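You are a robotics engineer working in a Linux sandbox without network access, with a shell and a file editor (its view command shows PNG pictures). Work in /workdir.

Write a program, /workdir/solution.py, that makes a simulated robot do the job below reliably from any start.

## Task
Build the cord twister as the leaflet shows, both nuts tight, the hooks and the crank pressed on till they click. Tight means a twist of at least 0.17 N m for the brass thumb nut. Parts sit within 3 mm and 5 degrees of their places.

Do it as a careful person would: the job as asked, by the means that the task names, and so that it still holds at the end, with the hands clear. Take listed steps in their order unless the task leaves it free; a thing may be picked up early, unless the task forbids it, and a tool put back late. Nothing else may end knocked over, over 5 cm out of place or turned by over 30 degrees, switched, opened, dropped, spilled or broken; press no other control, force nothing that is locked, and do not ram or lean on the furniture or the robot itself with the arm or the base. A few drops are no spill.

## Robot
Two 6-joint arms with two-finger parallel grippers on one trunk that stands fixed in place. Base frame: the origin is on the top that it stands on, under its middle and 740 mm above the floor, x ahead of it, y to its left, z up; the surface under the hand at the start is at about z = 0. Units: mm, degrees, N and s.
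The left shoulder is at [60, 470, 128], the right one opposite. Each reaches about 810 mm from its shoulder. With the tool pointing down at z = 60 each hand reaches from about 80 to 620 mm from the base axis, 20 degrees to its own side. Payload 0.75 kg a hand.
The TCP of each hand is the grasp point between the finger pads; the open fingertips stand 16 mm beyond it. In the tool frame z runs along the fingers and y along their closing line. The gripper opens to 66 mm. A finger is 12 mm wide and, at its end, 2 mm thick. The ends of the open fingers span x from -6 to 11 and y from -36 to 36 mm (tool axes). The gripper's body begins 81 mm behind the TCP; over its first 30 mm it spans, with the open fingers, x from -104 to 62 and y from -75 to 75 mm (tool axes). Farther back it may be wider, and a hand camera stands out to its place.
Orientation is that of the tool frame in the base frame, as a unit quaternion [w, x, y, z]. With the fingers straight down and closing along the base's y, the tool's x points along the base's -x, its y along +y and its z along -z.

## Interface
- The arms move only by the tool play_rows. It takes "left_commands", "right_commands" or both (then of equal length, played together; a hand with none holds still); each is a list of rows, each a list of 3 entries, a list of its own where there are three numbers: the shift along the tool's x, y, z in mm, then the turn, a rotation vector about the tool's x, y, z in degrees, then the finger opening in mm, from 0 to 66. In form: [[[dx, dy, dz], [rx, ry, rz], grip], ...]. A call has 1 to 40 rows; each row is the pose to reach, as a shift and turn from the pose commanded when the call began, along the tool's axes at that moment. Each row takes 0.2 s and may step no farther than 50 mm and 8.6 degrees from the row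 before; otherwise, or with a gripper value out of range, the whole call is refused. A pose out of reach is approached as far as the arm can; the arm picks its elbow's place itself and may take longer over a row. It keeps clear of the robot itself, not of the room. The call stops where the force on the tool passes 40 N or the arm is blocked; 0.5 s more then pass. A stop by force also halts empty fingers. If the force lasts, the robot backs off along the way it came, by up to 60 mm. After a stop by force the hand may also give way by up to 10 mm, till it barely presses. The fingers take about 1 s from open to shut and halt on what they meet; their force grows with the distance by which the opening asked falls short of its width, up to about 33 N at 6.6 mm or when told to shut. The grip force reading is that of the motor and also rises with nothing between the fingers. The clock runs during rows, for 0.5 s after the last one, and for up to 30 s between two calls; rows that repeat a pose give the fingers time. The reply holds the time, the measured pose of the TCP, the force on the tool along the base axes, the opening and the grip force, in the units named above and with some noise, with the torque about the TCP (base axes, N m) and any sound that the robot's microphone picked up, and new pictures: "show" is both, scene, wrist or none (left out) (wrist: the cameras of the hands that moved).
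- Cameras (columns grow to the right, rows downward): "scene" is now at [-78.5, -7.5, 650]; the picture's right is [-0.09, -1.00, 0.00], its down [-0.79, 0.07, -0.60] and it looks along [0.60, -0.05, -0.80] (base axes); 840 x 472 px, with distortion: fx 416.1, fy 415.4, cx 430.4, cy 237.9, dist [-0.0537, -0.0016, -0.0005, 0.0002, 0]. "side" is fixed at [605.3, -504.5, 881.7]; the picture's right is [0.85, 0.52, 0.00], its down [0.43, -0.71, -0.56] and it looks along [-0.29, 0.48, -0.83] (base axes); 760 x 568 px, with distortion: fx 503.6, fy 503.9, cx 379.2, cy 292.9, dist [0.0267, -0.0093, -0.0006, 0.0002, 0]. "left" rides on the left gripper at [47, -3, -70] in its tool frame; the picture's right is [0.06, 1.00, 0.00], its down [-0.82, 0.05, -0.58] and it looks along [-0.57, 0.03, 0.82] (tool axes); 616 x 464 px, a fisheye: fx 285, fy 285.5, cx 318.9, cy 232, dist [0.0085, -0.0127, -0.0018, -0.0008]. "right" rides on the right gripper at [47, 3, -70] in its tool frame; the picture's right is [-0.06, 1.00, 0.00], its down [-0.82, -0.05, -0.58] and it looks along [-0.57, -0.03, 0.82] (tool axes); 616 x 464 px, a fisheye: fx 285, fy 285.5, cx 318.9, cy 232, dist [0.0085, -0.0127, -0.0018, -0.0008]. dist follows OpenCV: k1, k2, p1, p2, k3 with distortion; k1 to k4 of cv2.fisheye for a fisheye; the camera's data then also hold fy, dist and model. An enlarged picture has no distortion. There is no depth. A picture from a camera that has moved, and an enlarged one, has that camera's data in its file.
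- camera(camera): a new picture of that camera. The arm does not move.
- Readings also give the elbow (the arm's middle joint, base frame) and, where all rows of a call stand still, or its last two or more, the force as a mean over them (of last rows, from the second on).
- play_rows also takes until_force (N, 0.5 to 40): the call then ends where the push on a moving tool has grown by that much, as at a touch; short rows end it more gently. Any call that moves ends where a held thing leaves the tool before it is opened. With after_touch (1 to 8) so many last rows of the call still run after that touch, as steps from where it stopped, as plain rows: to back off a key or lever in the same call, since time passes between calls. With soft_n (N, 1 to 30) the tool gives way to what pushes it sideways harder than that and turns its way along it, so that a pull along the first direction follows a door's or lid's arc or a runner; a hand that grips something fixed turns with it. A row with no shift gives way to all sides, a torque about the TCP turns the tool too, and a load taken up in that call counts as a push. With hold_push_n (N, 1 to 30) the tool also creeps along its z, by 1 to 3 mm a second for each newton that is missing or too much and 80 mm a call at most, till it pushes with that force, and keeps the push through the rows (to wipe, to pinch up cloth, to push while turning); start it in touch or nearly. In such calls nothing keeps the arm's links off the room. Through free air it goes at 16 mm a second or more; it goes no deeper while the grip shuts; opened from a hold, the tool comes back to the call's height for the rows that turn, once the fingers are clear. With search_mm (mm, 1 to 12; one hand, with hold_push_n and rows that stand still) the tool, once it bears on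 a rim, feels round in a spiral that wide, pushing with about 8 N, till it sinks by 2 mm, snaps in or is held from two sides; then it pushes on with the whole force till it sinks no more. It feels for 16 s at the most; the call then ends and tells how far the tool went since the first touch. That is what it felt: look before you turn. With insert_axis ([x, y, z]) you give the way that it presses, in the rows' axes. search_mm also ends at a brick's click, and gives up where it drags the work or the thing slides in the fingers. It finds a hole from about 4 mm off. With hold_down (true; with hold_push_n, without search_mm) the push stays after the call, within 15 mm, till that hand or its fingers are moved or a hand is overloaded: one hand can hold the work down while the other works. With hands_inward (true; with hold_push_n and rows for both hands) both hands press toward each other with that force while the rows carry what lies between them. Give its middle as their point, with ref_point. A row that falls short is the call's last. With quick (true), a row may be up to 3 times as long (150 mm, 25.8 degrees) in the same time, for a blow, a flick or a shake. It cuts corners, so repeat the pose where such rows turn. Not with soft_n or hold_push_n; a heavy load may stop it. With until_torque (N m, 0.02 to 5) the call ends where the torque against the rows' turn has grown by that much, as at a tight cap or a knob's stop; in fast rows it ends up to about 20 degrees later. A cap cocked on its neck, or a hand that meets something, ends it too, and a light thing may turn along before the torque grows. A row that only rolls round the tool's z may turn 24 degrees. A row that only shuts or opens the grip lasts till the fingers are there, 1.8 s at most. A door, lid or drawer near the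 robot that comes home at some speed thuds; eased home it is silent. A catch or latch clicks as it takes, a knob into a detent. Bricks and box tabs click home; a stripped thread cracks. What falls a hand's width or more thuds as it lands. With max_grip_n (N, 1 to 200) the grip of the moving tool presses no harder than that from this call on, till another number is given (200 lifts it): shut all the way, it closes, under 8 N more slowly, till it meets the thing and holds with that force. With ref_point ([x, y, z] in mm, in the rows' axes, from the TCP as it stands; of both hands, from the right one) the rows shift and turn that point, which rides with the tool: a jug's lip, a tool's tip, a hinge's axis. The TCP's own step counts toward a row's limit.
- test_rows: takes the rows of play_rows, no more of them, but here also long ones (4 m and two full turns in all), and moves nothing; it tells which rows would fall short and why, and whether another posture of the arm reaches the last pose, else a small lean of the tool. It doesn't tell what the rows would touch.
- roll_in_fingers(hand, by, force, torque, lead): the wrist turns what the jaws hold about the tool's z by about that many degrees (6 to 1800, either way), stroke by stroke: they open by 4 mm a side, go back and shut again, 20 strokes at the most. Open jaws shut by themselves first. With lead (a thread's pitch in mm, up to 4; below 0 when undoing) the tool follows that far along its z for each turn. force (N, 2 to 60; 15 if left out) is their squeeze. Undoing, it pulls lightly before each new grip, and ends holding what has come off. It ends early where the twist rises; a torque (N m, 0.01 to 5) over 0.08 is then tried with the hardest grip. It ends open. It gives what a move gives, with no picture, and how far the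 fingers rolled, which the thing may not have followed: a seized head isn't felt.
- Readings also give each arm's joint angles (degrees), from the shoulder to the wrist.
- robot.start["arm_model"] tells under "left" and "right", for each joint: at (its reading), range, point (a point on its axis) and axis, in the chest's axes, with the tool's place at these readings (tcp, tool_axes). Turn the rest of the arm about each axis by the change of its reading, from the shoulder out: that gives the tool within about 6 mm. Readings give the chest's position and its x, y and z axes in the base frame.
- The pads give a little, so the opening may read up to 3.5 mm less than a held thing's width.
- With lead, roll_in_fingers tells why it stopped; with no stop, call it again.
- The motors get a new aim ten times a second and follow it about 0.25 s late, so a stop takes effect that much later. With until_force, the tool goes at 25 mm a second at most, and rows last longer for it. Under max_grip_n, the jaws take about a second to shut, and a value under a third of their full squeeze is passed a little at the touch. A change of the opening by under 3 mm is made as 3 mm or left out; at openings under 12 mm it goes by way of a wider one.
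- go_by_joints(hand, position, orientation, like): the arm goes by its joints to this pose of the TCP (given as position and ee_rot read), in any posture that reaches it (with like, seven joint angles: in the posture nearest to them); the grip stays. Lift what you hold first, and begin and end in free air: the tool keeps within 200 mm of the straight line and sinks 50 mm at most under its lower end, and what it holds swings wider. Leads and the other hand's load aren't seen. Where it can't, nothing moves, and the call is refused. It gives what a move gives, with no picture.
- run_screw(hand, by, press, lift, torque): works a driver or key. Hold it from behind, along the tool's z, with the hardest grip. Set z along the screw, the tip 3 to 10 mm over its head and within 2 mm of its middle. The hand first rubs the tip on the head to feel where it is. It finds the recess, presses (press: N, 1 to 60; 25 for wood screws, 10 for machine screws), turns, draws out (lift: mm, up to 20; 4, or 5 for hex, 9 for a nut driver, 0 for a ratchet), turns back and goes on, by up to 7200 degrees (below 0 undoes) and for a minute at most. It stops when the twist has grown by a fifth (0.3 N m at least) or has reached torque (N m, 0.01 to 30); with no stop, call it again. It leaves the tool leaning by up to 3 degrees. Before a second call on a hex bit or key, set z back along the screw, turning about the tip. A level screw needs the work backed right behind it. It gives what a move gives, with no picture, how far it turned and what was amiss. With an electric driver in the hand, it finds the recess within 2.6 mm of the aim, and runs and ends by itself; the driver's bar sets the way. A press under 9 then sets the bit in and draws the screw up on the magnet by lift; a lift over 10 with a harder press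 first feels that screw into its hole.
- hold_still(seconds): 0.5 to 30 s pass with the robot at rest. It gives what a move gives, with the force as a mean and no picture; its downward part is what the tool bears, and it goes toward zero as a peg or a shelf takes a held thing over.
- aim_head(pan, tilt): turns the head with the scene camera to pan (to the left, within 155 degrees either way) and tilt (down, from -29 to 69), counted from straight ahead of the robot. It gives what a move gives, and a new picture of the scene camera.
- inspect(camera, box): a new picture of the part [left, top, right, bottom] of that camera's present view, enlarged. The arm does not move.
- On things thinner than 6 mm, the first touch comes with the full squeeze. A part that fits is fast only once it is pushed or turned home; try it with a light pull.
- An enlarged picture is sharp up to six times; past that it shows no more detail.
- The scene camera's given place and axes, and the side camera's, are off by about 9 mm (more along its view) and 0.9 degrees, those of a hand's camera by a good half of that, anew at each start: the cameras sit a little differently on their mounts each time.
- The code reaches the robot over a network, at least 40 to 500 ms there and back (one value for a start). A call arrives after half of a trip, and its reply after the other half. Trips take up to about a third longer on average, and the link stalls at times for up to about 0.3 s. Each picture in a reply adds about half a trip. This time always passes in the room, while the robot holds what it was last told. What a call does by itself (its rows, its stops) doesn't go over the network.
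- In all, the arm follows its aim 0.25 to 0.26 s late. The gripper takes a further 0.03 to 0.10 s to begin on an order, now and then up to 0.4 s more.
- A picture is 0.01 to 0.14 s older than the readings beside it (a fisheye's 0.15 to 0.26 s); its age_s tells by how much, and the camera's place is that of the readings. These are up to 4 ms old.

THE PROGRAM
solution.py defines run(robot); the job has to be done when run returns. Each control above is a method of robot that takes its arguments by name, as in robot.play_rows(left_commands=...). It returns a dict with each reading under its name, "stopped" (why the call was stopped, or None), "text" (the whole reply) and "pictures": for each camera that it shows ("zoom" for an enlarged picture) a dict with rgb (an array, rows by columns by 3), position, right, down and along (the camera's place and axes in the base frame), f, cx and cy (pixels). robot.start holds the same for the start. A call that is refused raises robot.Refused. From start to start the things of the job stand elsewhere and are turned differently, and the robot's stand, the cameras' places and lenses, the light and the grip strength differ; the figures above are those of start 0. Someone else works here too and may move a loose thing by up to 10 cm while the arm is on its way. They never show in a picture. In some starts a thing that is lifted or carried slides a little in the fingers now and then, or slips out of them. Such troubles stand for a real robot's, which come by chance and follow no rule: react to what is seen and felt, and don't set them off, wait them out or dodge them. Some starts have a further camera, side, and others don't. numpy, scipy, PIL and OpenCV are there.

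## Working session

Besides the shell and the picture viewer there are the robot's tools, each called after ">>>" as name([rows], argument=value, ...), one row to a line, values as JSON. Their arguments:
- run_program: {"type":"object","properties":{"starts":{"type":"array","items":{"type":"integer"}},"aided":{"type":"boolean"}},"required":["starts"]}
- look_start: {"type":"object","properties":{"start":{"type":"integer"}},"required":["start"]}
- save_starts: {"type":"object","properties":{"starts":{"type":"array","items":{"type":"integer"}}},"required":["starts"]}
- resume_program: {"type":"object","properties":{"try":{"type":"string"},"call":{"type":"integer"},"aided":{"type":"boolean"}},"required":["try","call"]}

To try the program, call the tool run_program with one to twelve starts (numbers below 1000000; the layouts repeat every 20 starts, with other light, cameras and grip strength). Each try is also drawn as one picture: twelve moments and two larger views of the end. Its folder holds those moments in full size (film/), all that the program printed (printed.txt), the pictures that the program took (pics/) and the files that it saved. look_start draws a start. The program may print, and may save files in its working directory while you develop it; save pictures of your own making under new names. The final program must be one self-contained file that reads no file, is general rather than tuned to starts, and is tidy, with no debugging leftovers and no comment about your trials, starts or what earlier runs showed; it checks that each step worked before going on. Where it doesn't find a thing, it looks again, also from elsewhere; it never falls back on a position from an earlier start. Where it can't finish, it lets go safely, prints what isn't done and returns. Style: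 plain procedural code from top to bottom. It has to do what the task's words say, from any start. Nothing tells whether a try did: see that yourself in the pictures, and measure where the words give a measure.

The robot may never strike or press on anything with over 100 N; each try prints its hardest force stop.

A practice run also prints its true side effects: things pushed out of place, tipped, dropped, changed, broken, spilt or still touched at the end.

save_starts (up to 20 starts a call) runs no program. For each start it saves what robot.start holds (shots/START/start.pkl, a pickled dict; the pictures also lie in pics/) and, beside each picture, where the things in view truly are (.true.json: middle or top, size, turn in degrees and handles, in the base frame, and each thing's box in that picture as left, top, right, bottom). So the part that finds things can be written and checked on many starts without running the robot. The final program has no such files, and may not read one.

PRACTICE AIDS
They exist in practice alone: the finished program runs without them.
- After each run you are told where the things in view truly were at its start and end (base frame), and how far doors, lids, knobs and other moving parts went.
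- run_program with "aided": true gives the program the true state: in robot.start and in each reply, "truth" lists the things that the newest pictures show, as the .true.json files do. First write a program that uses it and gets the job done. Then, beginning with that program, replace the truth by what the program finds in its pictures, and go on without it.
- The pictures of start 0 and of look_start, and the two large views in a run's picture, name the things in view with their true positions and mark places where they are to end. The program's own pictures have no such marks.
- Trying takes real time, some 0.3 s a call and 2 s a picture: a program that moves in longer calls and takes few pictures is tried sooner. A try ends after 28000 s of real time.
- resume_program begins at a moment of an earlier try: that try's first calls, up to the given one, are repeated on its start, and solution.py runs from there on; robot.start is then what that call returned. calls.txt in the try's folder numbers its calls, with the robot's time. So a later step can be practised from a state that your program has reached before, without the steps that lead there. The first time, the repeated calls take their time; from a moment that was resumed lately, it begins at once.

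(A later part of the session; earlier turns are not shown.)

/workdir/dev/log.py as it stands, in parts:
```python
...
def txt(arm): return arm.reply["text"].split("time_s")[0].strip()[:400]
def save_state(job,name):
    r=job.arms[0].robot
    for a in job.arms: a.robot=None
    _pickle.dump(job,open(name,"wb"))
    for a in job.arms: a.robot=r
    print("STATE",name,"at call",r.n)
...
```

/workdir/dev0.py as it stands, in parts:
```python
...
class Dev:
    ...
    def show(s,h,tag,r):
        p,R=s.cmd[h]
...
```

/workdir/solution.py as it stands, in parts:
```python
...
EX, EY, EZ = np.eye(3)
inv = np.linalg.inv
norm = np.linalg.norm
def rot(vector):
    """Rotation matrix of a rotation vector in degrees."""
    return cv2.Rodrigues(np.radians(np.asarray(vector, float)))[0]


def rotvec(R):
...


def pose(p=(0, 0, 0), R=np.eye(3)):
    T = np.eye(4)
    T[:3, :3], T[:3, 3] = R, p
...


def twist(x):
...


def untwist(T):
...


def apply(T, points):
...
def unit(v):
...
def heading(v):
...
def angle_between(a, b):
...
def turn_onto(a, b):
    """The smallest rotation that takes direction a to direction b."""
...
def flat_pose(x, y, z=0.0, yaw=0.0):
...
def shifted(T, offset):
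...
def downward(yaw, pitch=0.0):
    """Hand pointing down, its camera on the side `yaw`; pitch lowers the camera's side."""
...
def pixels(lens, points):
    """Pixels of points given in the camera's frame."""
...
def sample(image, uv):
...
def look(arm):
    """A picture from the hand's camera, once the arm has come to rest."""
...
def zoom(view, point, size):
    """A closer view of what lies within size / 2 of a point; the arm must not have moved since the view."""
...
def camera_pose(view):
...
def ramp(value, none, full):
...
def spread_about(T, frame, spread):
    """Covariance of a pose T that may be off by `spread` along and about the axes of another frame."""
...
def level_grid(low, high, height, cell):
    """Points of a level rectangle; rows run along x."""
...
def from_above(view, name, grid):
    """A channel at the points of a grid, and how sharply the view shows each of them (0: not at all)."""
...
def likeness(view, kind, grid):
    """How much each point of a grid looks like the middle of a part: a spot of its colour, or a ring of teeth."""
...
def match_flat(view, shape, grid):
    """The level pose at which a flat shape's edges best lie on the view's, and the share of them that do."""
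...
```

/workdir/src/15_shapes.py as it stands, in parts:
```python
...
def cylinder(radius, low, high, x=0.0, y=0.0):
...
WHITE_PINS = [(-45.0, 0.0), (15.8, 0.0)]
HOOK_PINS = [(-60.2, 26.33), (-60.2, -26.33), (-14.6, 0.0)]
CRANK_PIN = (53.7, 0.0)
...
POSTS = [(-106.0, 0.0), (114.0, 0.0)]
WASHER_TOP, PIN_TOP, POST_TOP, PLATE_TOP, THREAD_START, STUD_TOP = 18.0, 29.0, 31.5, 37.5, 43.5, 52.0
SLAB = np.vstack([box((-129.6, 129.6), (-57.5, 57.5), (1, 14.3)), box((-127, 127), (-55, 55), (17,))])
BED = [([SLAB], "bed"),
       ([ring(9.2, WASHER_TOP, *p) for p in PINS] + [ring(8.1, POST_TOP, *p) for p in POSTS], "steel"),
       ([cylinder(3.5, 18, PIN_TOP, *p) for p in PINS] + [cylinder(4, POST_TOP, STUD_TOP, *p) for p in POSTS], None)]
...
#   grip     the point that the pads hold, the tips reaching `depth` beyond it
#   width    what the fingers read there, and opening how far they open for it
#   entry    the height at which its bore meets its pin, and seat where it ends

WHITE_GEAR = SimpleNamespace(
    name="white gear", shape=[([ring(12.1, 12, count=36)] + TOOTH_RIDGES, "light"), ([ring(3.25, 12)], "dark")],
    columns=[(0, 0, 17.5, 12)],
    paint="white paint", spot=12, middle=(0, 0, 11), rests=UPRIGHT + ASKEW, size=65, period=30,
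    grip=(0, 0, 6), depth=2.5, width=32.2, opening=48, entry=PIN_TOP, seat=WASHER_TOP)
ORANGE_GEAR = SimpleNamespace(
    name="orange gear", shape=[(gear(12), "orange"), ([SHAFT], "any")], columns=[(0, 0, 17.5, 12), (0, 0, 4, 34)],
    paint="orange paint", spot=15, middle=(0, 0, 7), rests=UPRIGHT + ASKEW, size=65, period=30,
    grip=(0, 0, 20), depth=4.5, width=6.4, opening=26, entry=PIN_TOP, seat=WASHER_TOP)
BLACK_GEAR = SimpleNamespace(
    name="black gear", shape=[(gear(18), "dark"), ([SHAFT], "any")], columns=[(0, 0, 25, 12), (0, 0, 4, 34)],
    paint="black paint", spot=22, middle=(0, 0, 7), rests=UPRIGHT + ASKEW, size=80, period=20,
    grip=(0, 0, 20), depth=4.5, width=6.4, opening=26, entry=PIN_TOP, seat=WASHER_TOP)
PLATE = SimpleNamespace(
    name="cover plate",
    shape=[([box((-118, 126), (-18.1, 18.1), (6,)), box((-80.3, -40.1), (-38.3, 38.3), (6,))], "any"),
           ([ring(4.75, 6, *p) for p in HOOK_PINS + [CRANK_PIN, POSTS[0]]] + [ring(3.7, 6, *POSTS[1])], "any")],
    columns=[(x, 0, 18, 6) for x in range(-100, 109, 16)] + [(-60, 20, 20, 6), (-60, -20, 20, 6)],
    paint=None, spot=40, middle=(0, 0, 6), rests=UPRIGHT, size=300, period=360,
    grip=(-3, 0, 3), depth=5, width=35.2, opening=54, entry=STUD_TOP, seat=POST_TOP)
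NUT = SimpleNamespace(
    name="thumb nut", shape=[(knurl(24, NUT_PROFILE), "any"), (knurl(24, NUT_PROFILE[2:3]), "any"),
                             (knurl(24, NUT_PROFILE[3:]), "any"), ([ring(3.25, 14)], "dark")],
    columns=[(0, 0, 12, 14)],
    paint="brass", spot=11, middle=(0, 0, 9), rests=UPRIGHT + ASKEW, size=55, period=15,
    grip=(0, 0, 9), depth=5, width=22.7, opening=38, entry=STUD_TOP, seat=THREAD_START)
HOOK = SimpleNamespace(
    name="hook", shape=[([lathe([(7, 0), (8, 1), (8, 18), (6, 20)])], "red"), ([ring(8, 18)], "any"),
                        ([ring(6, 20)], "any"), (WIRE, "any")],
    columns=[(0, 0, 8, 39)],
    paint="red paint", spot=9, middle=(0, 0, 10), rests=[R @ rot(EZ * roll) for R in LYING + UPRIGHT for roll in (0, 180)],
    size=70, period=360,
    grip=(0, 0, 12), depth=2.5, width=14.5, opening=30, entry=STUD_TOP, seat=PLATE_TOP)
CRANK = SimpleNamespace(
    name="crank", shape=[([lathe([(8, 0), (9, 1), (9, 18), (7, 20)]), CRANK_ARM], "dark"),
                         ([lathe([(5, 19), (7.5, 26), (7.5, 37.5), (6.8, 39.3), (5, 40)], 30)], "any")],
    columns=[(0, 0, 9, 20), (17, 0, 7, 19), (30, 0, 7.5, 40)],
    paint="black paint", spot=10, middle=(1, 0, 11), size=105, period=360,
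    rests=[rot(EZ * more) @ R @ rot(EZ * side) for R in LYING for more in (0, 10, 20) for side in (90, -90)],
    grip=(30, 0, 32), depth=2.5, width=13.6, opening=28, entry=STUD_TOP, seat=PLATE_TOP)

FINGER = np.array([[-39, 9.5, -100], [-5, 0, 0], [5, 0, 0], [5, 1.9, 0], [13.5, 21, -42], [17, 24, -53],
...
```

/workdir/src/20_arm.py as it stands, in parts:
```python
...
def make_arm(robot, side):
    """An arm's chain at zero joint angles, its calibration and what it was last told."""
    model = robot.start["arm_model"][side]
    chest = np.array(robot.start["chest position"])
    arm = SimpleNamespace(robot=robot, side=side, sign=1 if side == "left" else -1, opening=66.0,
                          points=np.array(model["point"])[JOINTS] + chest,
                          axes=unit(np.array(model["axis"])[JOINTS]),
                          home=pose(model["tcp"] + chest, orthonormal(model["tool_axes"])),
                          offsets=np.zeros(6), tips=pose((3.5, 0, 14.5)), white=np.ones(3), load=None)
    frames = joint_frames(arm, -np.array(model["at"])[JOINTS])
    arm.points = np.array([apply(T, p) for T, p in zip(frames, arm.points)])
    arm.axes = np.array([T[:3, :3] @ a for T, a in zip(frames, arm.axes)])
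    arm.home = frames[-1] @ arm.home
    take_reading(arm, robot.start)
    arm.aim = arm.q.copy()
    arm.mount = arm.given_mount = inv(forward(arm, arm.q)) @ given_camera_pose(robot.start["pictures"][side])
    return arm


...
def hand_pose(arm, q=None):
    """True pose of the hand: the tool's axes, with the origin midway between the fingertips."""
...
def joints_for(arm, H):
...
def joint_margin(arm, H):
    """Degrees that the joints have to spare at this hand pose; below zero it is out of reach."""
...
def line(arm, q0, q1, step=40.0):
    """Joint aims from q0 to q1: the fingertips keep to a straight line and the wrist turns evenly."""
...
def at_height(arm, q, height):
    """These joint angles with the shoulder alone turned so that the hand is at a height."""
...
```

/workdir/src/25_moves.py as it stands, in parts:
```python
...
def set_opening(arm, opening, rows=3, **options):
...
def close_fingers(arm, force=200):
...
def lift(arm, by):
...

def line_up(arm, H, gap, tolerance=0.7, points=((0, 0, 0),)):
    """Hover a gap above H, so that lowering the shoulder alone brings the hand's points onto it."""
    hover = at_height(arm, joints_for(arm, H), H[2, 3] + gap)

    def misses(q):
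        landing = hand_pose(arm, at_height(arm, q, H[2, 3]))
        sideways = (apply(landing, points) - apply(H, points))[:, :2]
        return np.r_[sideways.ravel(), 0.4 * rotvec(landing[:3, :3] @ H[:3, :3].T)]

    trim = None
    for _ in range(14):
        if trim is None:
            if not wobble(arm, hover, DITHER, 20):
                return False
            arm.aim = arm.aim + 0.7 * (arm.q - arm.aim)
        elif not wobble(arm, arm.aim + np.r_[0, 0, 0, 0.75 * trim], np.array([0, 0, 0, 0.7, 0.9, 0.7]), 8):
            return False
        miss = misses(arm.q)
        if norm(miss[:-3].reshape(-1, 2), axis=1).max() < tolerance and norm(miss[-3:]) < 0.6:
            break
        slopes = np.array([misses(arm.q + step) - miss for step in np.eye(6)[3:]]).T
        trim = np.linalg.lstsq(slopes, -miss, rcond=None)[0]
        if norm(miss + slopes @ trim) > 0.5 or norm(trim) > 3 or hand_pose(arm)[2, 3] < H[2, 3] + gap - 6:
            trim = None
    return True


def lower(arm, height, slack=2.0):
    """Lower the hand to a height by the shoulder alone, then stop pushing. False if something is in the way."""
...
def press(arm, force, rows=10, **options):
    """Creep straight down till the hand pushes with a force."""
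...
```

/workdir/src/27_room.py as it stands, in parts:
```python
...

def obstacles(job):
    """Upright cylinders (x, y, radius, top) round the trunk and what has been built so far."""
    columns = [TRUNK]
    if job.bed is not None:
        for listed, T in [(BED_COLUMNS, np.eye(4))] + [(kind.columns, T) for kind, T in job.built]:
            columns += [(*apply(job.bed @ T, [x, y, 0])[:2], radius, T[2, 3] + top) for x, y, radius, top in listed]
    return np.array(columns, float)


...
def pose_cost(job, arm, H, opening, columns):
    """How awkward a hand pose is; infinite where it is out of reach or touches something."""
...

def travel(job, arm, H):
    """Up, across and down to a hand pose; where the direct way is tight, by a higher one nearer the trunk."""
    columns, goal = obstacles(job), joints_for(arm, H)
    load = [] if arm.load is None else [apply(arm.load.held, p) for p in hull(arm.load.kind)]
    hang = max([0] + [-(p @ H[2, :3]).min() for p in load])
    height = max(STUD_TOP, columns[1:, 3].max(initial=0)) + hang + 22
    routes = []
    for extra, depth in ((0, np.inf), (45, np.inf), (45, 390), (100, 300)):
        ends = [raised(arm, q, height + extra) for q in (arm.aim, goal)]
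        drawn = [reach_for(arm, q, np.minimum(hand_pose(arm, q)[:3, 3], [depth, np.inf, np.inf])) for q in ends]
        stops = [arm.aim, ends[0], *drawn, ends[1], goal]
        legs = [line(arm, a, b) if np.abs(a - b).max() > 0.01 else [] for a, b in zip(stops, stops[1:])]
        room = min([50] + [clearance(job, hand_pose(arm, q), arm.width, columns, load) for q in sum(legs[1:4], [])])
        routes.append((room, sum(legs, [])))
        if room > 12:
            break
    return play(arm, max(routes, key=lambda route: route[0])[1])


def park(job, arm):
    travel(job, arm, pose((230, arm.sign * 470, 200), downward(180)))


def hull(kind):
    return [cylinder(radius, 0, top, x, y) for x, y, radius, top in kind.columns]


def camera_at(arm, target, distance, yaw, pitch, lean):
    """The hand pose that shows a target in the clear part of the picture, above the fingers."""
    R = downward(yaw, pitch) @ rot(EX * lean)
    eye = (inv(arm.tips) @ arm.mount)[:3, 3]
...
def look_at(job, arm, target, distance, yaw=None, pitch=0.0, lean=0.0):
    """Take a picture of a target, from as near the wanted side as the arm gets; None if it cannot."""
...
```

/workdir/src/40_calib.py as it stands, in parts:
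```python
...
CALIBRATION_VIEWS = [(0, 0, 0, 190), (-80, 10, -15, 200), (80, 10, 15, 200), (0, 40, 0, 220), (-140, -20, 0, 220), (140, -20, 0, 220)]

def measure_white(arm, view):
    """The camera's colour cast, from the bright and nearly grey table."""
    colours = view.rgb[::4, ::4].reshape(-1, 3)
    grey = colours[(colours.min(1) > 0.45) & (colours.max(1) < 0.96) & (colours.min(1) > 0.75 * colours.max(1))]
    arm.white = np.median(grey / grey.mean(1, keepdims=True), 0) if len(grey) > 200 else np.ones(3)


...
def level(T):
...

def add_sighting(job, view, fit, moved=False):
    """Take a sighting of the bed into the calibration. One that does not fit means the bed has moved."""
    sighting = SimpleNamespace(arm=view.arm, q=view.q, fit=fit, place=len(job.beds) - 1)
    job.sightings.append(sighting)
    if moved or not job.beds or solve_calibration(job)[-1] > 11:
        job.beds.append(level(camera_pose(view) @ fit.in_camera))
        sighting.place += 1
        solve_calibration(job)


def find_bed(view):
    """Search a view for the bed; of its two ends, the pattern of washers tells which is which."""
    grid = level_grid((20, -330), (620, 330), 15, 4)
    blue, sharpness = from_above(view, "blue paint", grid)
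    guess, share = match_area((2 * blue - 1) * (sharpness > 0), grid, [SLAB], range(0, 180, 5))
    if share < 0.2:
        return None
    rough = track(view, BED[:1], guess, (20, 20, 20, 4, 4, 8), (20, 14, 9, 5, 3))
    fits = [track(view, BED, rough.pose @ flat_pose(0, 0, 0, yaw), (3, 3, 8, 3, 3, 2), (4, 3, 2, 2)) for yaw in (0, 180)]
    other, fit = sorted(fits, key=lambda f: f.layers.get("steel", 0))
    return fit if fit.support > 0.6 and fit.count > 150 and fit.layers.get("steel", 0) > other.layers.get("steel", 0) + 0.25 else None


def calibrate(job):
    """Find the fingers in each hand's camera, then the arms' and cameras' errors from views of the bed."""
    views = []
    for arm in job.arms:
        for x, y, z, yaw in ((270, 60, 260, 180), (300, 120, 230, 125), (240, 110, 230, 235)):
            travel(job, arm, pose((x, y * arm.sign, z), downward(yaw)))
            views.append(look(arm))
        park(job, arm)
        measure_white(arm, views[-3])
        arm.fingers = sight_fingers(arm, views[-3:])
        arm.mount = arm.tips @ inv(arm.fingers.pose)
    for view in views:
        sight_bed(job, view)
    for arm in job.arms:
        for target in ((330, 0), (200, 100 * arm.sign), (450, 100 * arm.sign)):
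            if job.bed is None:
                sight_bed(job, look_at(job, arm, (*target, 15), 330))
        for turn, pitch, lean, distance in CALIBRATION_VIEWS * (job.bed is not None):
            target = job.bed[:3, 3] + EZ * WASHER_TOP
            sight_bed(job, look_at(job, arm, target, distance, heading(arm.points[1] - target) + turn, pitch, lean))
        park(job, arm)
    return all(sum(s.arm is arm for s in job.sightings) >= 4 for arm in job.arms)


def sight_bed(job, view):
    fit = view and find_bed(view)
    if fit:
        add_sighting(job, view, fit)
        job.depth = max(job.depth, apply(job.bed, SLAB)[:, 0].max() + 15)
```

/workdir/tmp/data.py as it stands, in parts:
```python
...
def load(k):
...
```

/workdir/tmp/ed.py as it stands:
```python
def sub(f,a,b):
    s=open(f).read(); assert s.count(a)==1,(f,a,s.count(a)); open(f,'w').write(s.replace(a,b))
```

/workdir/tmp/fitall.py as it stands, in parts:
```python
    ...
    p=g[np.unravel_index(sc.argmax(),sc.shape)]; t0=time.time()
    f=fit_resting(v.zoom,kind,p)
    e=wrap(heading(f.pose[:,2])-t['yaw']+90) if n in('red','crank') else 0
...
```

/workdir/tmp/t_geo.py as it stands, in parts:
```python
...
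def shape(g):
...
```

```bash
cd /workdir
cat > tmp/e1.py <<'E'
exec(open('tmp/ed.py').read())
f='src/15_shapes.py'
sub(f,"""#   width    what the fingers read there, and opening how far they open for it
""","""#   sides    the headings from which the hand may take it; none if it is round there
#   width    what the fingers read there, and opening how far they open for it
""")
sub(f,"grip=(0, 0, 6), depth=2.5, width=32.2","grip=(0, 0, 6), depth=2.5, sides=range(15, 360, 30), width=32.2")
s=open(f).read().replace("grip=(0, 0, 20), depth=4.5, width","grip=(0, 0, 20), depth=4.5, sides=(), width"); open(f,'w').write(s)
sub(f,"depth=5, width=35.2","depth=5, sides=(0, 180), width=35.2")
sub(f,"depth=5, width=22.7","depth=5, sides=(), width=22.7")
sub(f,"depth=2.5, width=14.5","depth=2.5, sides=(), width=14.5")
sub(f,"depth=2.5, width=13.6, opening=28, entry=STUD_TOP, seat=PLATE_TOP)\n","depth=2.5, sides=(), width=13.6, opening=28, entry=STUD_TOP, seat=PLATE_TOP)\nCRANK_HUB = SimpleNamespace(**{**vars(CRANK), **dict(grip=(0, 0, 12), sides=(0, 180), width=16.5, opening=32)})\n")
f='src/27_room.py'
sub(f,'''def travel(job, arm, H):
    """Up, across and down to a hand pose; where the direct way is tight, by a higher one nearer the trunk."""
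''','''def move_over(job, arm, H):
    """Up, across and down to a hand pose; where the direct way is tight, by a higher one nearer the trunk."""
''')
sub(f,'''def park(job, arm):
    travel(job, arm, pose((230, arm.sign * 470, 200), downward(180)))


def hull(kind):
    return [cylinder(radius, 0, top, x, y) for x, y, radius, top in kind.columns]
''','''def park(job, arm):
    if not arm.parked:
        arm.parked = any(move_over(job, arm, pose((230, arm.sign * 470, 200), downward(180))) for _ in range(3))


def travel(job, arm, H):
    """Go to a hand pose with the other arm out of the way."""
    park(job, job.arms[arm is job.arms[0]])
    arm.parked = False
    return move_over(job, arm, H)
''')
sub(f,'''def obstacles(job):''','''def hull(kind):
    return [cylinder(radius, 0, top, x, y) for x, y, radius, top in kind.columns]


def obstacles(job):''')
sub('src/20_arm.py',"white=np.ones(3), load=None)","white=np.ones(3), load=None, parked=False)")
f='src/40_calib.py'
sub(f,'''def find_bed(view):
    """Search a view for the bed; of its two ends, the pattern of washers tells which is which."""
''','''def bed_shape(job):
    """The bed with what has been built on it: the plate shows its edges, the other parts only hide some."""
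    pieces = [apply(T, piece) for kind, T in job.built if kind is not PLATE for piece in hull(kind)]
    below, above = ([p for p in pieces if (p[:, 2].max() > POST_TOP) == high] for high in (False, True))
    plate = [([apply(T, p) for p in layer], name) for kind, T in job.built if kind is PLATE for layer, name in kind.shape]
    return [layer for layer in BED[:2] + [(below, None)] + plate + BED[2:] + [(above, None)] if layer[0]]


def find_bed(job, view):
    """Search a view for the bed. While it is bare, the pattern of washers tells which end is which."""
''')
sub(f,'''    if share < 0.2:
        return None
    rough = track(view, BED[:1], guess, (20, 20, 20, 4, 4, 8), (20, 14, 9, 5, 3))
    fits = [track(view, BED, rough.pose @ flat_pose(0, 0, 0, yaw), (3, 3, 8, 3, 3, 2), (4, 3, 2, 2)) for yaw in (0, 180)]
    other, fit = sorted(fits, key=lambda f: f.layers.get("steel", 0))
    return fit if fit.support > 0.6 and fit.count > 150 and fit.layers.get("steel", 0) > other.layers.get("steel", 0) + 0.25 else None
''','''    if share < 0.1:
        return None
    rough = track(view, BED[:1], guess, (20, 20, 20, 4, 4, 8), (20, 14, 9, 5, 3))
    fits = [track(view, bed_shape(job), rough.pose @ flat_pose(0, 0, 0, yaw), (3, 3, 8, 3, 3, 2), (4, 3, 2, 2))
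            for yaw in (0, 180)]
    marks = [fit.pose[:3, 0] @ job.bed[:3, 0] if job.built else fit.layers.get("steel", 0) for fit in fits]
    fit = fits[np.argmax(marks)]
    return fit if fit.support > 0.6 and fit.count > 150 and np.ptp(marks) > 0.25 else None
''')
sub(f,'''    fit = view and find_bed(view)
    if fit:
        add_sighting(job, view, fit)
        job.depth = max(job.depth, apply(job.bed, SLAB)[:, 0].max() + 15)
''','''    fit = view and find_bed(job, view)
    if fit:
        add_sighting(job, view, fit)
        job.depth = max(job.depth, apply(job.bed, SLAB)[:, 0].max() + 15)
    return bool(fit)


def seek_bed(job, arm):
    targets = [(330, 0, 15), (200, 100 * arm.sign, 15), (450, 100 * arm.sign, 15), (330, -100 * arm.sign, 15)]
    return any(sight_bed(job, look_at(job, arm, target, 330)) for target in targets)


def follow_bed(job, view, blockers=()):
    """The bed's pose as this view shows it, which also cancels the camera's own error; None if it has moved away."""
    fit = track(view, bed_shape(job), job.bed, (2, 2, 1, 0.3, 0.3, 1), (6, 4, 3, 2), blockers)
    if fit.support < 0.5:
        return None
    job.bed = level(fit.pose)
    return fit.pose
''')
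sub(f,'''        for target in ((330, 0), (200, 100 * arm.sign), (450, 100 * arm.sign)):
            if job.bed is None:
                sight_bed(job, look_at(job, arm, (*target, 15), 330))
        for turn, pitch, lean, distance in CALIBRATION_VIEWS * (job.bed is not None):
''','''        if job.bed is None and not seek_bed(job, arm):
            return False
        for turn, pitch, lean, distance in CALIBRATION_VIEWS:
''')
sub(f,'''+ turn, pitch, lean))
        park(job, arm)
''','''+ turn, pitch, lean))
''')
sub(f,'''        park(job, arm)
        measure_white''','''        measure_white''')
sub(f,"    for arm in job.arms:\n        if job.bed is None","    for arm in job.arms[::-1]:\n        if job.bed is None")
sub(f,"def add_sighting(job, view, fit, moved=False):","def add_sighting(job, view, fit):")
sub(f,"if moved or not job.beds","if not job.beds")
E
./py tmp/e1.py
cat > src/45_find.py <<'E'


# ---------------------------------------------------------------- finding parts

SURVEY = [(330, 300), (120, 220), (430, 400), (330, 30), (470, 170), (250, 430)]
STANDS = [(18, 0, 110), (60, 470, 125), (60, -470, 125)]
LOOSE_SPREAD = (3, 3, 3, 12, 12, 12)
PLATE_SPREAD = (4, 4, 4, 3, 3, 3)


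def best_fit(view, kind, starts, pivot, spread, blockers=()):
    """The best fit of a part from several guesses and from nudges of the best; spread is about a frame on the part."""
    def fit(T, reaches):
        return track(view, kind.shape, T, spread_about(T, T @ pivot, spread), reaches, blockers)

    nudges = [pivot @ twist(way * step) @ inv(pivot) for step in np.diag(spread) if step.max() > 2 for way in (1.2, -1.2)]
    best = max((fit(T, (7, 5, 3, 2, 1.5, 1)) for T in starts), key=lambda f: f.score)
    for _ in range(3):
        rival = max((fit(best.pose @ nudge, (4, 3, 2, 1.5, 1, 1)) for nudge in nudges), key=lambda f: f.score)
        if rival.score < best.score + 1:
            break
        best = rival
    return best


def closer(view, kind, point):
    return view if kind is PLATE else zoom(view, point, kind.size)


def fit_part(job, view, kind, starts):
    """The pose of a part that lies free, from guesses that share a line of sight; None if it isn't there."""
    middle = apply(starts[0], kind.middle)
    pieces = [apply(job.bed @ T, piece) for other, T in job.built for piece in hull(other)]
    fit = best_fit(closer(view, kind, middle), kind, starts, pose(kind.middle), PLATE_SPREAD if kind is PLATE else LOOSE_SPREAD,
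                   [piece for piece in pieces if piece[:, 2].max() > middle[2] + 3])
    if fit.support < 0.55 or fit.count < 40:
        return None
    job.depth = max(job.depth, apply(fit.pose, kind.middle)[0] + 15)
    return fit.pose


def suspects(job, view, kind, centre, reach, least):
    """Guesses at the loose parts of a kind that a view shows round a centre, the likeliest first."""
    low, high = np.array(centre[:2]) - reach, np.array(centre[:2]) + reach
    if kind is PLATE:
        T, score = match_flat(view, kind.shape, level_grid(low - 100, high + 100, 20, 3))
        return [shifted(T, 14 * EZ)] if score > least + 0.1 else []
    grid, back = level_grid(low, high, 13, 1.25), inv(camera_pose(view))
    built = np.zeros(view.rgb.shape[:2], np.uint8)
    for piece in [apply(back @ job.bed @ T, p) for other, T in job.built if other.paint == kind.paint for p in hull(other)]:
        cv2.fillConvexPoly(built, cv2.convexHull(pixels(view.lens, piece).astype(np.int32)), 1)
    score = likeness(view, kind, grid) * (from_above(view, kind.paint, grid)[1] > 0.35)
    score[sample(built, pixels(view.lens, apply(back, grid))) > 0] = 0
    for x, y, radius in STANDS:
        score[norm(grid[..., :2] - [x, y], axis=2) < radius] = 0
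    guesses = []
    while score.max() > least and len(guesses) < 4:
        point = grid[np.unravel_index(score.argmax(), score.shape)]
        guesses.append(pose(point - kind.middle))
        score[norm(grid - point, axis=2) < kind.spot + 12] = 0
    return guesses


def on_bed(job, point):
    return np.all(np.abs(apply(inv(job.bed), point)[:2]) < SLAB.max(0)[:2] + 8)


def close_view(job, arm, kind, point, turn=0):
    return look_at(job, arm, point, 260 if kind is PLATE else 150, heading(arm.points[1] - point) + turn, 5)


def examine(job, arm, kind, guess, turn):
    """Look closely at a suspect and try every way in which the part may lie there."""
    point = apply(guess, kind.middle)
    view = close_view(job, arm, kind, point, turn)
    guesses = view and suspects(job, view, kind, point, 65, 0.2)
    if not guesses:
        return None
    guess = min(guesses[:2], key=lambda T: norm(apply(T, kind.middle) - point))
    eye, point = camera_pose(view)[:3, 3], apply(guess, kind.middle)
    points = [eye + (point - eye) * (eye[2] - z) / (eye[2] - point[2]) for z in [point[2]] + [28, 44] * int(on_bed(job, point))]
    return fit_part(job, view, kind, [pose(p, guess[:3, :3] @ R) @ pose(-np.array(kind.middle)) for p in points for R in kind.rests])


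def recheck(job, arm, kind, T):
    """The pose of a part that should be near T, or None."""
    for turn in (0, 60):
        view = close_view(job, arm, kind, apply(T, kind.middle), turn)
        if view and on_bed(job, T[:3, 3]):
            follow_bed(job, view, [apply(T, piece) for piece in hull(kind)])
        found = view and fit_part(job, view, kind, [T])
        if found is not None:
            return found


def find(job, kind, first_arm, hint=None):
    """The pose of a loose part: round the hint if there is one, then all over the table, ever less choosily."""
    arms = sorted(job.arms, key=lambda arm: arm is not first_arm)
    places = [(arm, (x, y * arm.sign, 12)) for arm in arms for x, y in SURVEY]
    if hint is not None:
        places.insert(0, (job.arms[int(hint[1] < 0)], (*hint[:2], 12)))
    for least, turn in ((0.4, 0), (0.2, 60), (0.2, -60)):
        tried = []
        for arm, target in places:
            view = look_at(job, arm, target, 330, 180 + turn / 2)
            for guess in suspects(job, view, kind, target, 260, least) if view else []:
                if all(norm(guess[:2, 3] - point) > 15 for point in tried):
                    tried.append(guess[:2, 3])
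                    T = examine(job, arm, kind, guess, turn)
                    if T is not None:
                        return T
E
cat > src/50_handle.py <<'E'


# ---------------------------------------------------------------- choosing a grasp

PITCHES = (0, 10, -10, 20, -20, 30, -30, 38, -38, 45, -45, 52)
HOVER = 30.0


def grasps(job, arm, kind, T, pitches=PITCHES):
    """Hand poses that can take a part as it lies, with their costs, the cheapest first."""
    columns, options = obstacles(job), []
    for side in kind.sides or heading(T[2]) + np.arange(0, 360, 15):
        closing = T[:3, :3] @ rot(EZ * side) @ EY
        slope = abs(90 - angle_between(closing, EZ))
        for pitch in pitches if slope < 7 else ():
            G = pose(apply(T, kind.grip), downward(heading(closing) + 90, pitch)) @ pose(EZ * kind.depth)
            lean = angle_between(G[:3, 2], -T[:3, 2])
            if lean < 115 and joint_margin(arm, shifted(G, 10 * EZ)) > 0:
                options.append((pose_cost(job, arm, G, kind.opening, columns) + slope / 3 + abs(pitch) / 15 + lean / 15, G))
    return sorted((option for option in options if np.isfinite(option[0])), key=lambda option: option[0])


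def best_target(job, arm, kind, held, targets):
    """Of these poses for a held part, the one that suits the arm best, after its cost."""
    columns, options = obstacles(job), []
    for T in targets:
        H = T @ inv(held)
        if H[2, 2] < -0.45:
            cost = pose_cost(job, arm, H, kind.width + 10, columns)
            options.append((cost + (np.isfinite(cost) and max(0, 3 - joint_margin(arm, shifted(H, 25 * EZ)))), T))
    return min(options, key=lambda option: option[0], default=(np.inf, None))


def plan_move(job, kind, T, targets, failed=()):
    """The arm and the grasp that best bring a part from T to one of the targets, avoiding grasps that failed."""
    plan = SimpleNamespace(cost=np.inf, targets=targets)
    options = [(cost + sum(4 * (G[:3, 1] @ F[:3, 1]) ** 8 + 3 * (G[:3, 2] @ F[:3, 2]) ** 60 for F in failed), arm, G)
               for arm in job.arms for cost, G in grasps(job, arm, kind, T)]
    for cost, arm, G in sorted(options, key=lambda option: option[0]):
        if cost < plan.cost:
            cost += best_target(job, arm, kind, inv(G) @ T, targets)[0]
        if cost < plan.cost:
            plan.cost, plan.arm, plan.grasp = cost, arm, G
    return plan


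def free_spot(job, arm):
    """A bare place on the table or the board, within easy reach."""
    wanted = np.array([300, 260 * arm.sign, 6])
    grid = level_grid(wanted - 170, wanted + 170, 6, 2)
    view = look_at(job, arm, wanted, 330, 180)
    if view is None:
        return wanted
    colours, sharpness = from_above(view, "any", grid)
    edges = ramp(norm(np.gradient(cv2.GaussianBlur(colours, (0, 0), 1.0), axis=(0, 1)), axis=(0, 3)), 0.03, 0.1)
    clutter = cv2.blur(np.maximum(edges, sharpness == 0).astype(np.float32), (45, 45))
    clutter += norm(grid - wanted, axis=2) / 5000 + (np.abs(apply(inv(job.bed), grid)[..., :2]) < (190, 120)).all(2)
    return grid[np.unravel_index(clutter.argmin(), clutter.shape)]


def plan_relay(job, kind, T, targets, failed):
    """A move that lays a part down so that the next one can bring it to the targets."""
    spot = free_spot(job, job.arms[int(T[1, 3] < 0)])
    if kind.seat == PLATE_TOP:
        level_axis = turn_onto(T[:3, 2], unit(T[:3, 2] * [1, 1, 0] + 1e-6 * EX)) @ T[:3, :3]
        rests = [pose(spot + 8 * EZ, rot(EZ * way) @ level_axis) @ pose(-np.array(kind.grip)) for way in range(0, 360, 20)]
        onward = [plan_move(job, kind, rest, targets).cost for rest in rests]
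        choices = [[rests[k]] for k in np.argsort(onward)]
    else:
        choices = [[pose(spot + EZ * tilt / 3, rot(EZ * way) @ rot(EY * tilt) @ rot(EZ * -heading(T[2]) + EZ * side))
                    for way in range(0, 360, 30) for side in (0, 180)] for tilt in (0, 15, 30)]
    return next((plan for plan in (plan_move(job, kind, T, rests, failed) for rests in choices) if np.isfinite(plan.cost)), None)


# ---------------------------------------------------------------- taking and placing

def holding(arm):
    return arm.load is not None and abs(arm.width - arm.load.kind.width) < 3


def let_go(arm):
    set_opening(arm, arm.width + 11)
    arm.load = None
    lift(arm, HOVER)


def reach_round(job, arm, kind, T, G):
    """Bring the open fingers round a part, after a last look from above it. Gives its pose, or None if it has gone."""
    set_opening(arm, kind.opening, 1)
    if not travel(job, arm, shifted(G, HOVER * EZ)):
        return None
    fit = track(closer(look(arm), kind, apply(T, kind.middle)), kind.shape, T,
                spread_about(T, pose(apply(T, kind.grip)), (2.5, 2.5, 1.2, 3, 3, 3)), (7, 5, 3, 2, 1.5, 1))
    if fit.support < 0.45:
        return None
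    G = shifted(G, apply(fit.pose, kind.grip) - apply(T, kind.grip))
    line_up(arm, G, max(top for *_, top in kind.columns) - kind.grip[2] + 14, 1.0)
    lower(arm, G[2, 3], 1.0)
    return fit.pose


def pick(job, arm, kind, T, G):
    T = reach_round(job, arm, kind, T, G)
    if T is None:
        return False
    close_fingers(arm)
    held = inv(hand_pose(arm)) @ T
    squared = turn_onto(held[:3, 2], unit(held[:3, 2] * [1, 0, 1])) @ held[:3, :3]
    arm.load = SimpleNamespace(kind=kind, held=pose(apply(held, kind.grip) * [1, 0, 1], squared) @ pose(-np.array(kind.grip)))
    if holding(arm):
        lift(arm, HOVER)
    if not holding(arm):
        let_go(arm)
    return holding(arm)


def sight_load(arm, view):
    """Measure how the part sits in the fingers; it can slide between the pads and turn about their line."""
    kind, held, hand = arm.load.kind, arm.load.held, hand_pose(arm, view.q)
    pivot = pose(kind.grip, rot(EZ * (heading(held[1]) - 90)))
    spread = (3, 0.3, 2.5, 1, 3, 1.5) if kind is PLATE else (2.5, 0.3, 2.5, 1, 7, 6)
    fit = best_fit(closer(view, kind, apply(hand @ held, kind.middle)), kind, [hand @ held], pivot, spread)
    if fit.support > 0.4:
        arm.load.held = inv(hand) @ fit.pose


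def carried(arm):
    return hand_pose(arm) @ arm.load.held


def aim_at_pin(job, arm, seat):
    """Line a held part up over its pin, by looks at both. Gives the hand's pose at which they meet, or None."""
    kind, H = arm.load.kind, None
    for _ in range(4):
        view = look(arm)
        if not holding(arm):
            return None
        sight_load(arm, view)
        bed = follow_bed(job, view, [apply(carried(arm), piece) for piece in hull(kind)])
        if bed is None:
            seek_bed(job, arm)
            return None
        goal = shifted(bed @ seat, (kind.entry - kind.seat) * EZ)
        if len(kind.sides) == 0 and kind.period in (15, 360):
            goal = goal @ flat_pose(0, 0, 0, heading((inv(goal) @ carried(arm))[:, 0]))
        bores = apply(arm.load.held, [(*p, 0) for p in (POSTS if kind is PLATE else [(0, 0)])])
        before, H = H, goal @ inv(arm.load.held)
        if before is not None and lined_up(arm, H, bores, 0.9):
            break
        line_up(arm, H, 12, 0.9 if kind is PLATE else 0.6, bores)
    return H


def put_on(job, arm, seats):
    """Slide a held part onto its pin, in whichever of the seats' turns suits the arm; it is let go only there."""
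    kind = arm.load.kind
    for attempt in range(5):
        if not holding(arm):
            return False
        cost, target = best_target(job, arm, kind, arm.load.held, [job.bed @ seat for seat in seats])
        if not np.isfinite(cost):
            return False
        seat = inv(job.bed) @ target
        if not travel(job, arm, shifted(target @ inv(arm.load.held), (kind.entry - kind.seat + HOVER) * EZ)):
            continue
        H = aim_at_pin(job, arm, seat)
        if H is None:
            continue
        lower(arm, H[2, 3] - 3)
        press(arm, 6)
        if holding(arm) and carried(arm)[2, 3] < (kind.entry - 4 if kind.seat > POST_TOP else kind.seat + 3):
            return True
        lift(arm, HOVER)
    return False


def lay_down(job, arm, rests):
    """Lower a held part gently onto the table."""
    cost, rest = best_target(job, arm, arm.load.kind, arm.load.held, rests)
    if np.isfinite(cost) and travel(job, arm, shifted(rest @ inv(arm.load.held), 20 * EZ)):
        press(arm, 2, 12)
E
cat > tmp/e2.py <<'E'
exec(open('tmp/ed.py').read())
f='src/25_moves.py'
sub(f,'''def line_up(arm, H, gap, tolerance=0.7, points=((0, 0, 0),)):
    """Hover a gap above H, so that lowering the shoulder alone brings the hand's points onto it."""
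    hover = at_height(arm, joints_for(arm, H), H[2, 3] + gap)

    def misses(q):
        landing = hand_pose(arm, at_height(arm, q, H[2, 3]))
        sideways = (apply(landing, points) - apply(H, points))[:, :2]
        return np.r_[sideways.ravel(), 0.4 * rotvec(landing[:3, :3] @ H[:3, :3].T)]

    trim = None
''','''def misses(arm, q, H, points):
    """How far lowering the shoulder alone would leave the hand from H: its points sideways, then its turn."""
    landing = hand_pose(arm, at_height(arm, q, H[2, 3]))
    sideways = (apply(landing, points) - apply(H, points))[:, :2]
    return np.r_[sideways.ravel(), 0.4 * rotvec(landing[:3, :3] @ H[:3, :3].T)]


def lined_up(arm, H, points, tolerance):
    miss = misses(arm, arm.q, H, points)
    return norm(miss[:-3].reshape(-1, 2), axis=1).max() < tolerance and norm(miss[-3:]) < 1.2 * tolerance


def line_up(arm, H, gap, tolerance, points=((0, 0, 0),)):
    """Hover a gap above H, so that lowering the shoulder alone brings the hand's points onto it."""
    hover, trim = at_height(arm, joints_for(arm, H), H[2, 3] + gap), None
''')
sub(f,'''        miss = misses(arm.q)
        if norm(miss[:-3].reshape(-1, 2), axis=1).max() < tolerance and norm(miss[-3:]) < 0.6:
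            break
        slopes = np.array([misses(arm.q + step) - miss for step in np.eye(6)[3:]]).T
''','''        if lined_up(arm, H, points, tolerance):
            break
        miss = misses(arm, arm.q, H, points)
        slopes = np.array([misses(arm, arm.q + step, H, points) - miss for step in np.eye(6)[3:]]).T
''')
E
./py tmp/e2.py
cat > src/70_build.py <<'E'


# ---------------------------------------------------------------- building

def seats_for(job, kind, pin):
    """The poses that a part may take on its pin, in the bed's frame; a gear's teeth fall between its neighbours'."""
    if kind.seat == WASHER_TOP:
        turns = np.arange(0, 360, kind.period) + (15 if kind is WHITE_GEAR else 0)
    else:
        turns = [0] if kind is PLATE else range(0, 360, 15)
    return [flat_pose(*pin, kind.seat, turn) for turn in turns]


def on_pin(job, kind, T, pin):
    """Whether a part at T sits on its pin, as far down as it goes without force."""
    local = inv(job.bed) @ T
    highest = kind.entry - 2 if kind.seat > POST_TOP else kind.seat + 4.5
    return (norm(local[:2, 3] - pin) < 3.5 and local[2, 3] < highest and angle_between(local[:3, 2], EZ) < 10
            and (kind is not PLATE or abs(heading(local[:, 0])) < 3))


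def bring(job, kind, pin):
    """Get a part onto its pin, whatever happens to it on the way. Gives its pose there, or None."""
    seats, arm = seats_for(job, kind, pin), job.arms[kind.seat > WASHER_TOP]
    T, hint, failed = None, None, []
    for _ in range(10):
        if T is None:
            T = find(job, kind, arm, hint)
        if T is None or on_pin(job, kind, T, pin):
            return T
        targets = [job.bed @ seat for seat in seats]
        plan = plan_move(job, kind, T, targets, failed)
        if plan.cost > 20 + 5 * len(failed):
            plan = plan_relay(job, kind, T, targets, failed) or plan
        if not np.isfinite(plan.cost):
            return None
        arm, hint = plan.arm, T[:3, 3]
        if not pick(job, arm, kind, T, plan.grasp):
            T = None
            failed.append(plan.grasp)
            continue
        failed = []
        if plan.targets is not targets:
            lay_down(job, arm, plan.targets)
        elif not put_on(job, arm, seats) and holding(arm):
            lay_down(job, arm, [T])
        T, placed = carried(arm), holding(arm)
        hint = T[:3, 3]
        let_go(arm)
        T = recheck(job, arm, kind, T) if placed else None
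E
cat > dev/trace.py <<'E'

# ---- tracing
import time as _time
_R=[None]; _depth=[0]
def say(*a): print("[%d %.0f]"%(_R[0].n,_time.time()-_T0)+" "*_depth[0],*a,flush=True)
_T0=_time.time()
def fmt(T): return "None" if T is None else "%s t%.0f h%.0f"%(T[:3,3],angle_between(T[:3,2],EZ),heading(T[:,0]) if T[2,2]>.7 else heading(T[:,2]))
C0={"white gear":((0,0,6),"white"),"orange gear":((0,0,17),"orange"),"black gear":((0,0,17),"black gear"),"thumb nut":((0,0,7),"nut"),"hook":((0,0,19.3),"red hook"),"crank":((14,0,20),"crank"),"cover plate":((4,0,3),"plate")}
def terr(kind,T):
    r=_R[0]
    if T is None or not r.truth: return ""
    c=apply(T,C0[kind.name][0]); ts=[t for t in r.truth if C0[kind.name][1] in t["name"]]
    if not ts: return "true: unseen"
    t=min(ts,key=lambda t:norm(np.array(t["centre"])-c))
    return "| err %s true t%s y%s"%(c-np.array(t["centre"]),t["tilt"],t["yaw"])
def traced(name,show):
    f=globals()[name]
    def g(*a,**k):
        _depth[0]+=1
        try: r=f(*a,**k)
        finally: _depth[0]-=1
        s=show(r,*a,**k)
        if s is not None: say(name,s)
        return r
    globals()[name]=g
_last={}
_bf=best_fit
def best_fit(*a,**k):
    _last["fit"]=_bf(*a,**k); return _last["fit"]
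_tk=track
def track(*a,**k):
    _last["track"]=_tk(*a,**k); return _last["track"]
def sc(f): return "s%.2f n%d"%(f.support,f.count)
traced("fit_part",lambda r,job,v,kind,st:"%s %s %s %s"%(kind.name,sc(_last["fit"]),fmt(_last["fit"].pose),terr(kind,_last["fit"].pose)))
traced("find",lambda r,job,kind,*a:"%s %s"%(kind.name,fmt(r)))
def pl(r): return "none" if r is None or not np.isfinite(r.cost) else "%.1f %s yaw%.0f pitch%.0f q%s"%(r.cost,r.arm.side,heading(r.grasp[:,1])+90,-np.degrees(np.arcsin(r.grasp[2,0])),joints_for(r.arm,r.grasp).round())
traced("plan_move",lambda r,*a:pl(r) if _depth[0]<=1 else None)
traced("plan_relay",lambda r,*a:pl(r))
traced("reach_round",lambda r,job,arm,kind,T,G:"%s moved %s grip-in-hand %s F%s"%(sc(_last["track"]),None if r is None else apply(r,kind.grip)-apply(T,kind.grip),None if r is None else apply(inv(hand_pose(arm))@r,kind.grip),arm.force))
traced("pick",lambda r,job,arm,*a:"%s w%.1f"%(r,arm.width))
_sl=sight_load
def sight_load(arm,view):
    b=arm.load.held; _sl(arm,view); k=arm.load.kind
    say("load",sc(_last["fit"]),apply(arm.load.held,k.grip),"turn",rotvec(arm.load.held[:3,:3]@b[:3,:3].T),fmt(carried(arm)),terr(k,carried(arm)))
_fb=follow_bed
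def follow_bed(job,view,blockers=()):
    b=job.bed; r=_fb(job,view,blockers); f=_last["track"]
    say("bed",sc(f),untwist(inv(b)@f.pose),{str(k):round(float(v),2) for k,v in f.layers.items()}); return r
traced("press",lambda r,arm,force,*a,**k:"%s %s F%s %s"%(force,fmt(carried(arm)) if arm.load else hand_pose(arm)[:3,3],arm.force,txt(arm)))
traced("lower",lambda r,arm,h,*a:"%s off %.1f"%(r,hand_pose(arm)[2,3]-h) if arm.load or not r else None)
traced("put_on",lambda r,*a:r)
traced("seek_bed",lambda r,*a:r)
traced("bring",lambda r,job,kind,pin:"==== %s %s"%(kind.name,None if r is None else fmt(inv(job.bed)@r)))
class Logger(Logger):
    def __init__(s,robot): super().__init__(robot); _R[0]=s
    def __getattr__(s,name):
        f=getattr(s._r,name)
        def call(**k):
            r=f(**k); s.n+=1
            if r.get("truth"): s.truth=r["truth"]
            odd=[l for l in r["text"].split("\n") if l and not l.startswith(("left_","right_","chest","head","time_s","left joints","right joints"))] if name not in("camera","inspect") else []
            if odd: say("   >>",name," / ".join(odd)[:260])
            return r
        return call
    def save(s): pass
def new_job(robot):
    return SimpleNamespace(arms=[make_arm(robot,s) for s in ("left","right")],sightings=[],beds=[],bed=None,built=[],depth=470.0)
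KINDS={k.name:k for k in (WHITE_GEAR,ORANGE_GEAR,BLACK_GEAR,PLATE,NUT,HOOK,CRANK)}
_ls=load_state
def load_state(robot,path):
    job=_ls(robot,path); job.built=[(KINDS[k.name],T) for k,T in job.built]; return job
E
cat > dev/t12.py <<'E'
def main(robot):
    job=new_job(robot)
    ok=calibrate(job); say("cal",ok,len(job.sightings),len(job.beds),untwist(job.bed)[[0,1,5]]); save_state(job,"s0.pkl")
    for i,(kind,pin) in enumerate([(WHITE_GEAR,p) for p in WHITE_PINS]+[(ORANGE_GEAR,p) for p in HOOK_PINS]+[(BLACK_GEAR,CRANK_PIN),(PLATE,(0,0))]):
        T=bring(job,kind,pin)
        if T is None: return
        job.built.append((kind,flat_pose(*pin,kind.seat))); save_state(job,"s%d.pkl"%(i+1))
E
./build.sh dev/log.py dev/trace.py dev/t12.py; python -c "import ast;ast.parse(open('solution.py').read())"; python -m pyflakes solution.py 2>&1 | head; grep -n "follow_bed\|def sight_bed" src/40_calib.py
```

```text
python3.13: No module named pyflakes
119:def sight_bed(job, view):
132:def follow_bed(job, view, blockers=()):
```

```bash
cd /workdir && sed -i 's/f=fit_resting(v.zoom,kind,p)/f=best_fit(v.zoom,kind,[pose(p,R_)@pose(-np.array(kind.middle)) for R_ in kind.rests],pose(kind.middle),LOOSE_SPREAD)/' tmp/fitall.py && time ./py tmp/fitall.py
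```

```text
white tilt [0.4 0.7 1.1] z [-1.57  0.21  1.56  3.01  5.11] sup [0.9  0.93 0.98] yaw 0.0 t 0.6 sc 0.93
orange tilt [0.4  0.92 2.3 ] z [-1.65 -0.45  1.13  2.18  4.01] sup [0.89 0.92 0.97] yaw 0.0 t 0.8 sc 0.47
black gear tilt [0.4 0.6 1. ] z [-1.55 -0.81  0.58  2.09  3.19] sup [0.86 0.87 0.89] yaw 0.0 t 1.0 sc 0.84
nut tilt [0.4 0.7 0.9] z [-1.29 -0.42  0.27  1.35  2.39] sup [0.79 0.8  0.84] yaw 0.0 t 2.8 sc 0.7
red tilt [0.6  1.93 7.4 ] z [-2.73 -1.04 -0.01  1.04  3.54] sup [0.75 0.81 0.87] yaw 18.0 t 1.1 sc 0.68
crank tilt [1.25 5.09 8.7 ] z [-3.01 -1.08 -0.14  0.69  0.8 ] sup [0.69 0.72 0.79] yaw 2.0 t 1.5 sc 0.51
real	5m12.876s
user	5m9.406s
sys	0m0.762s
```

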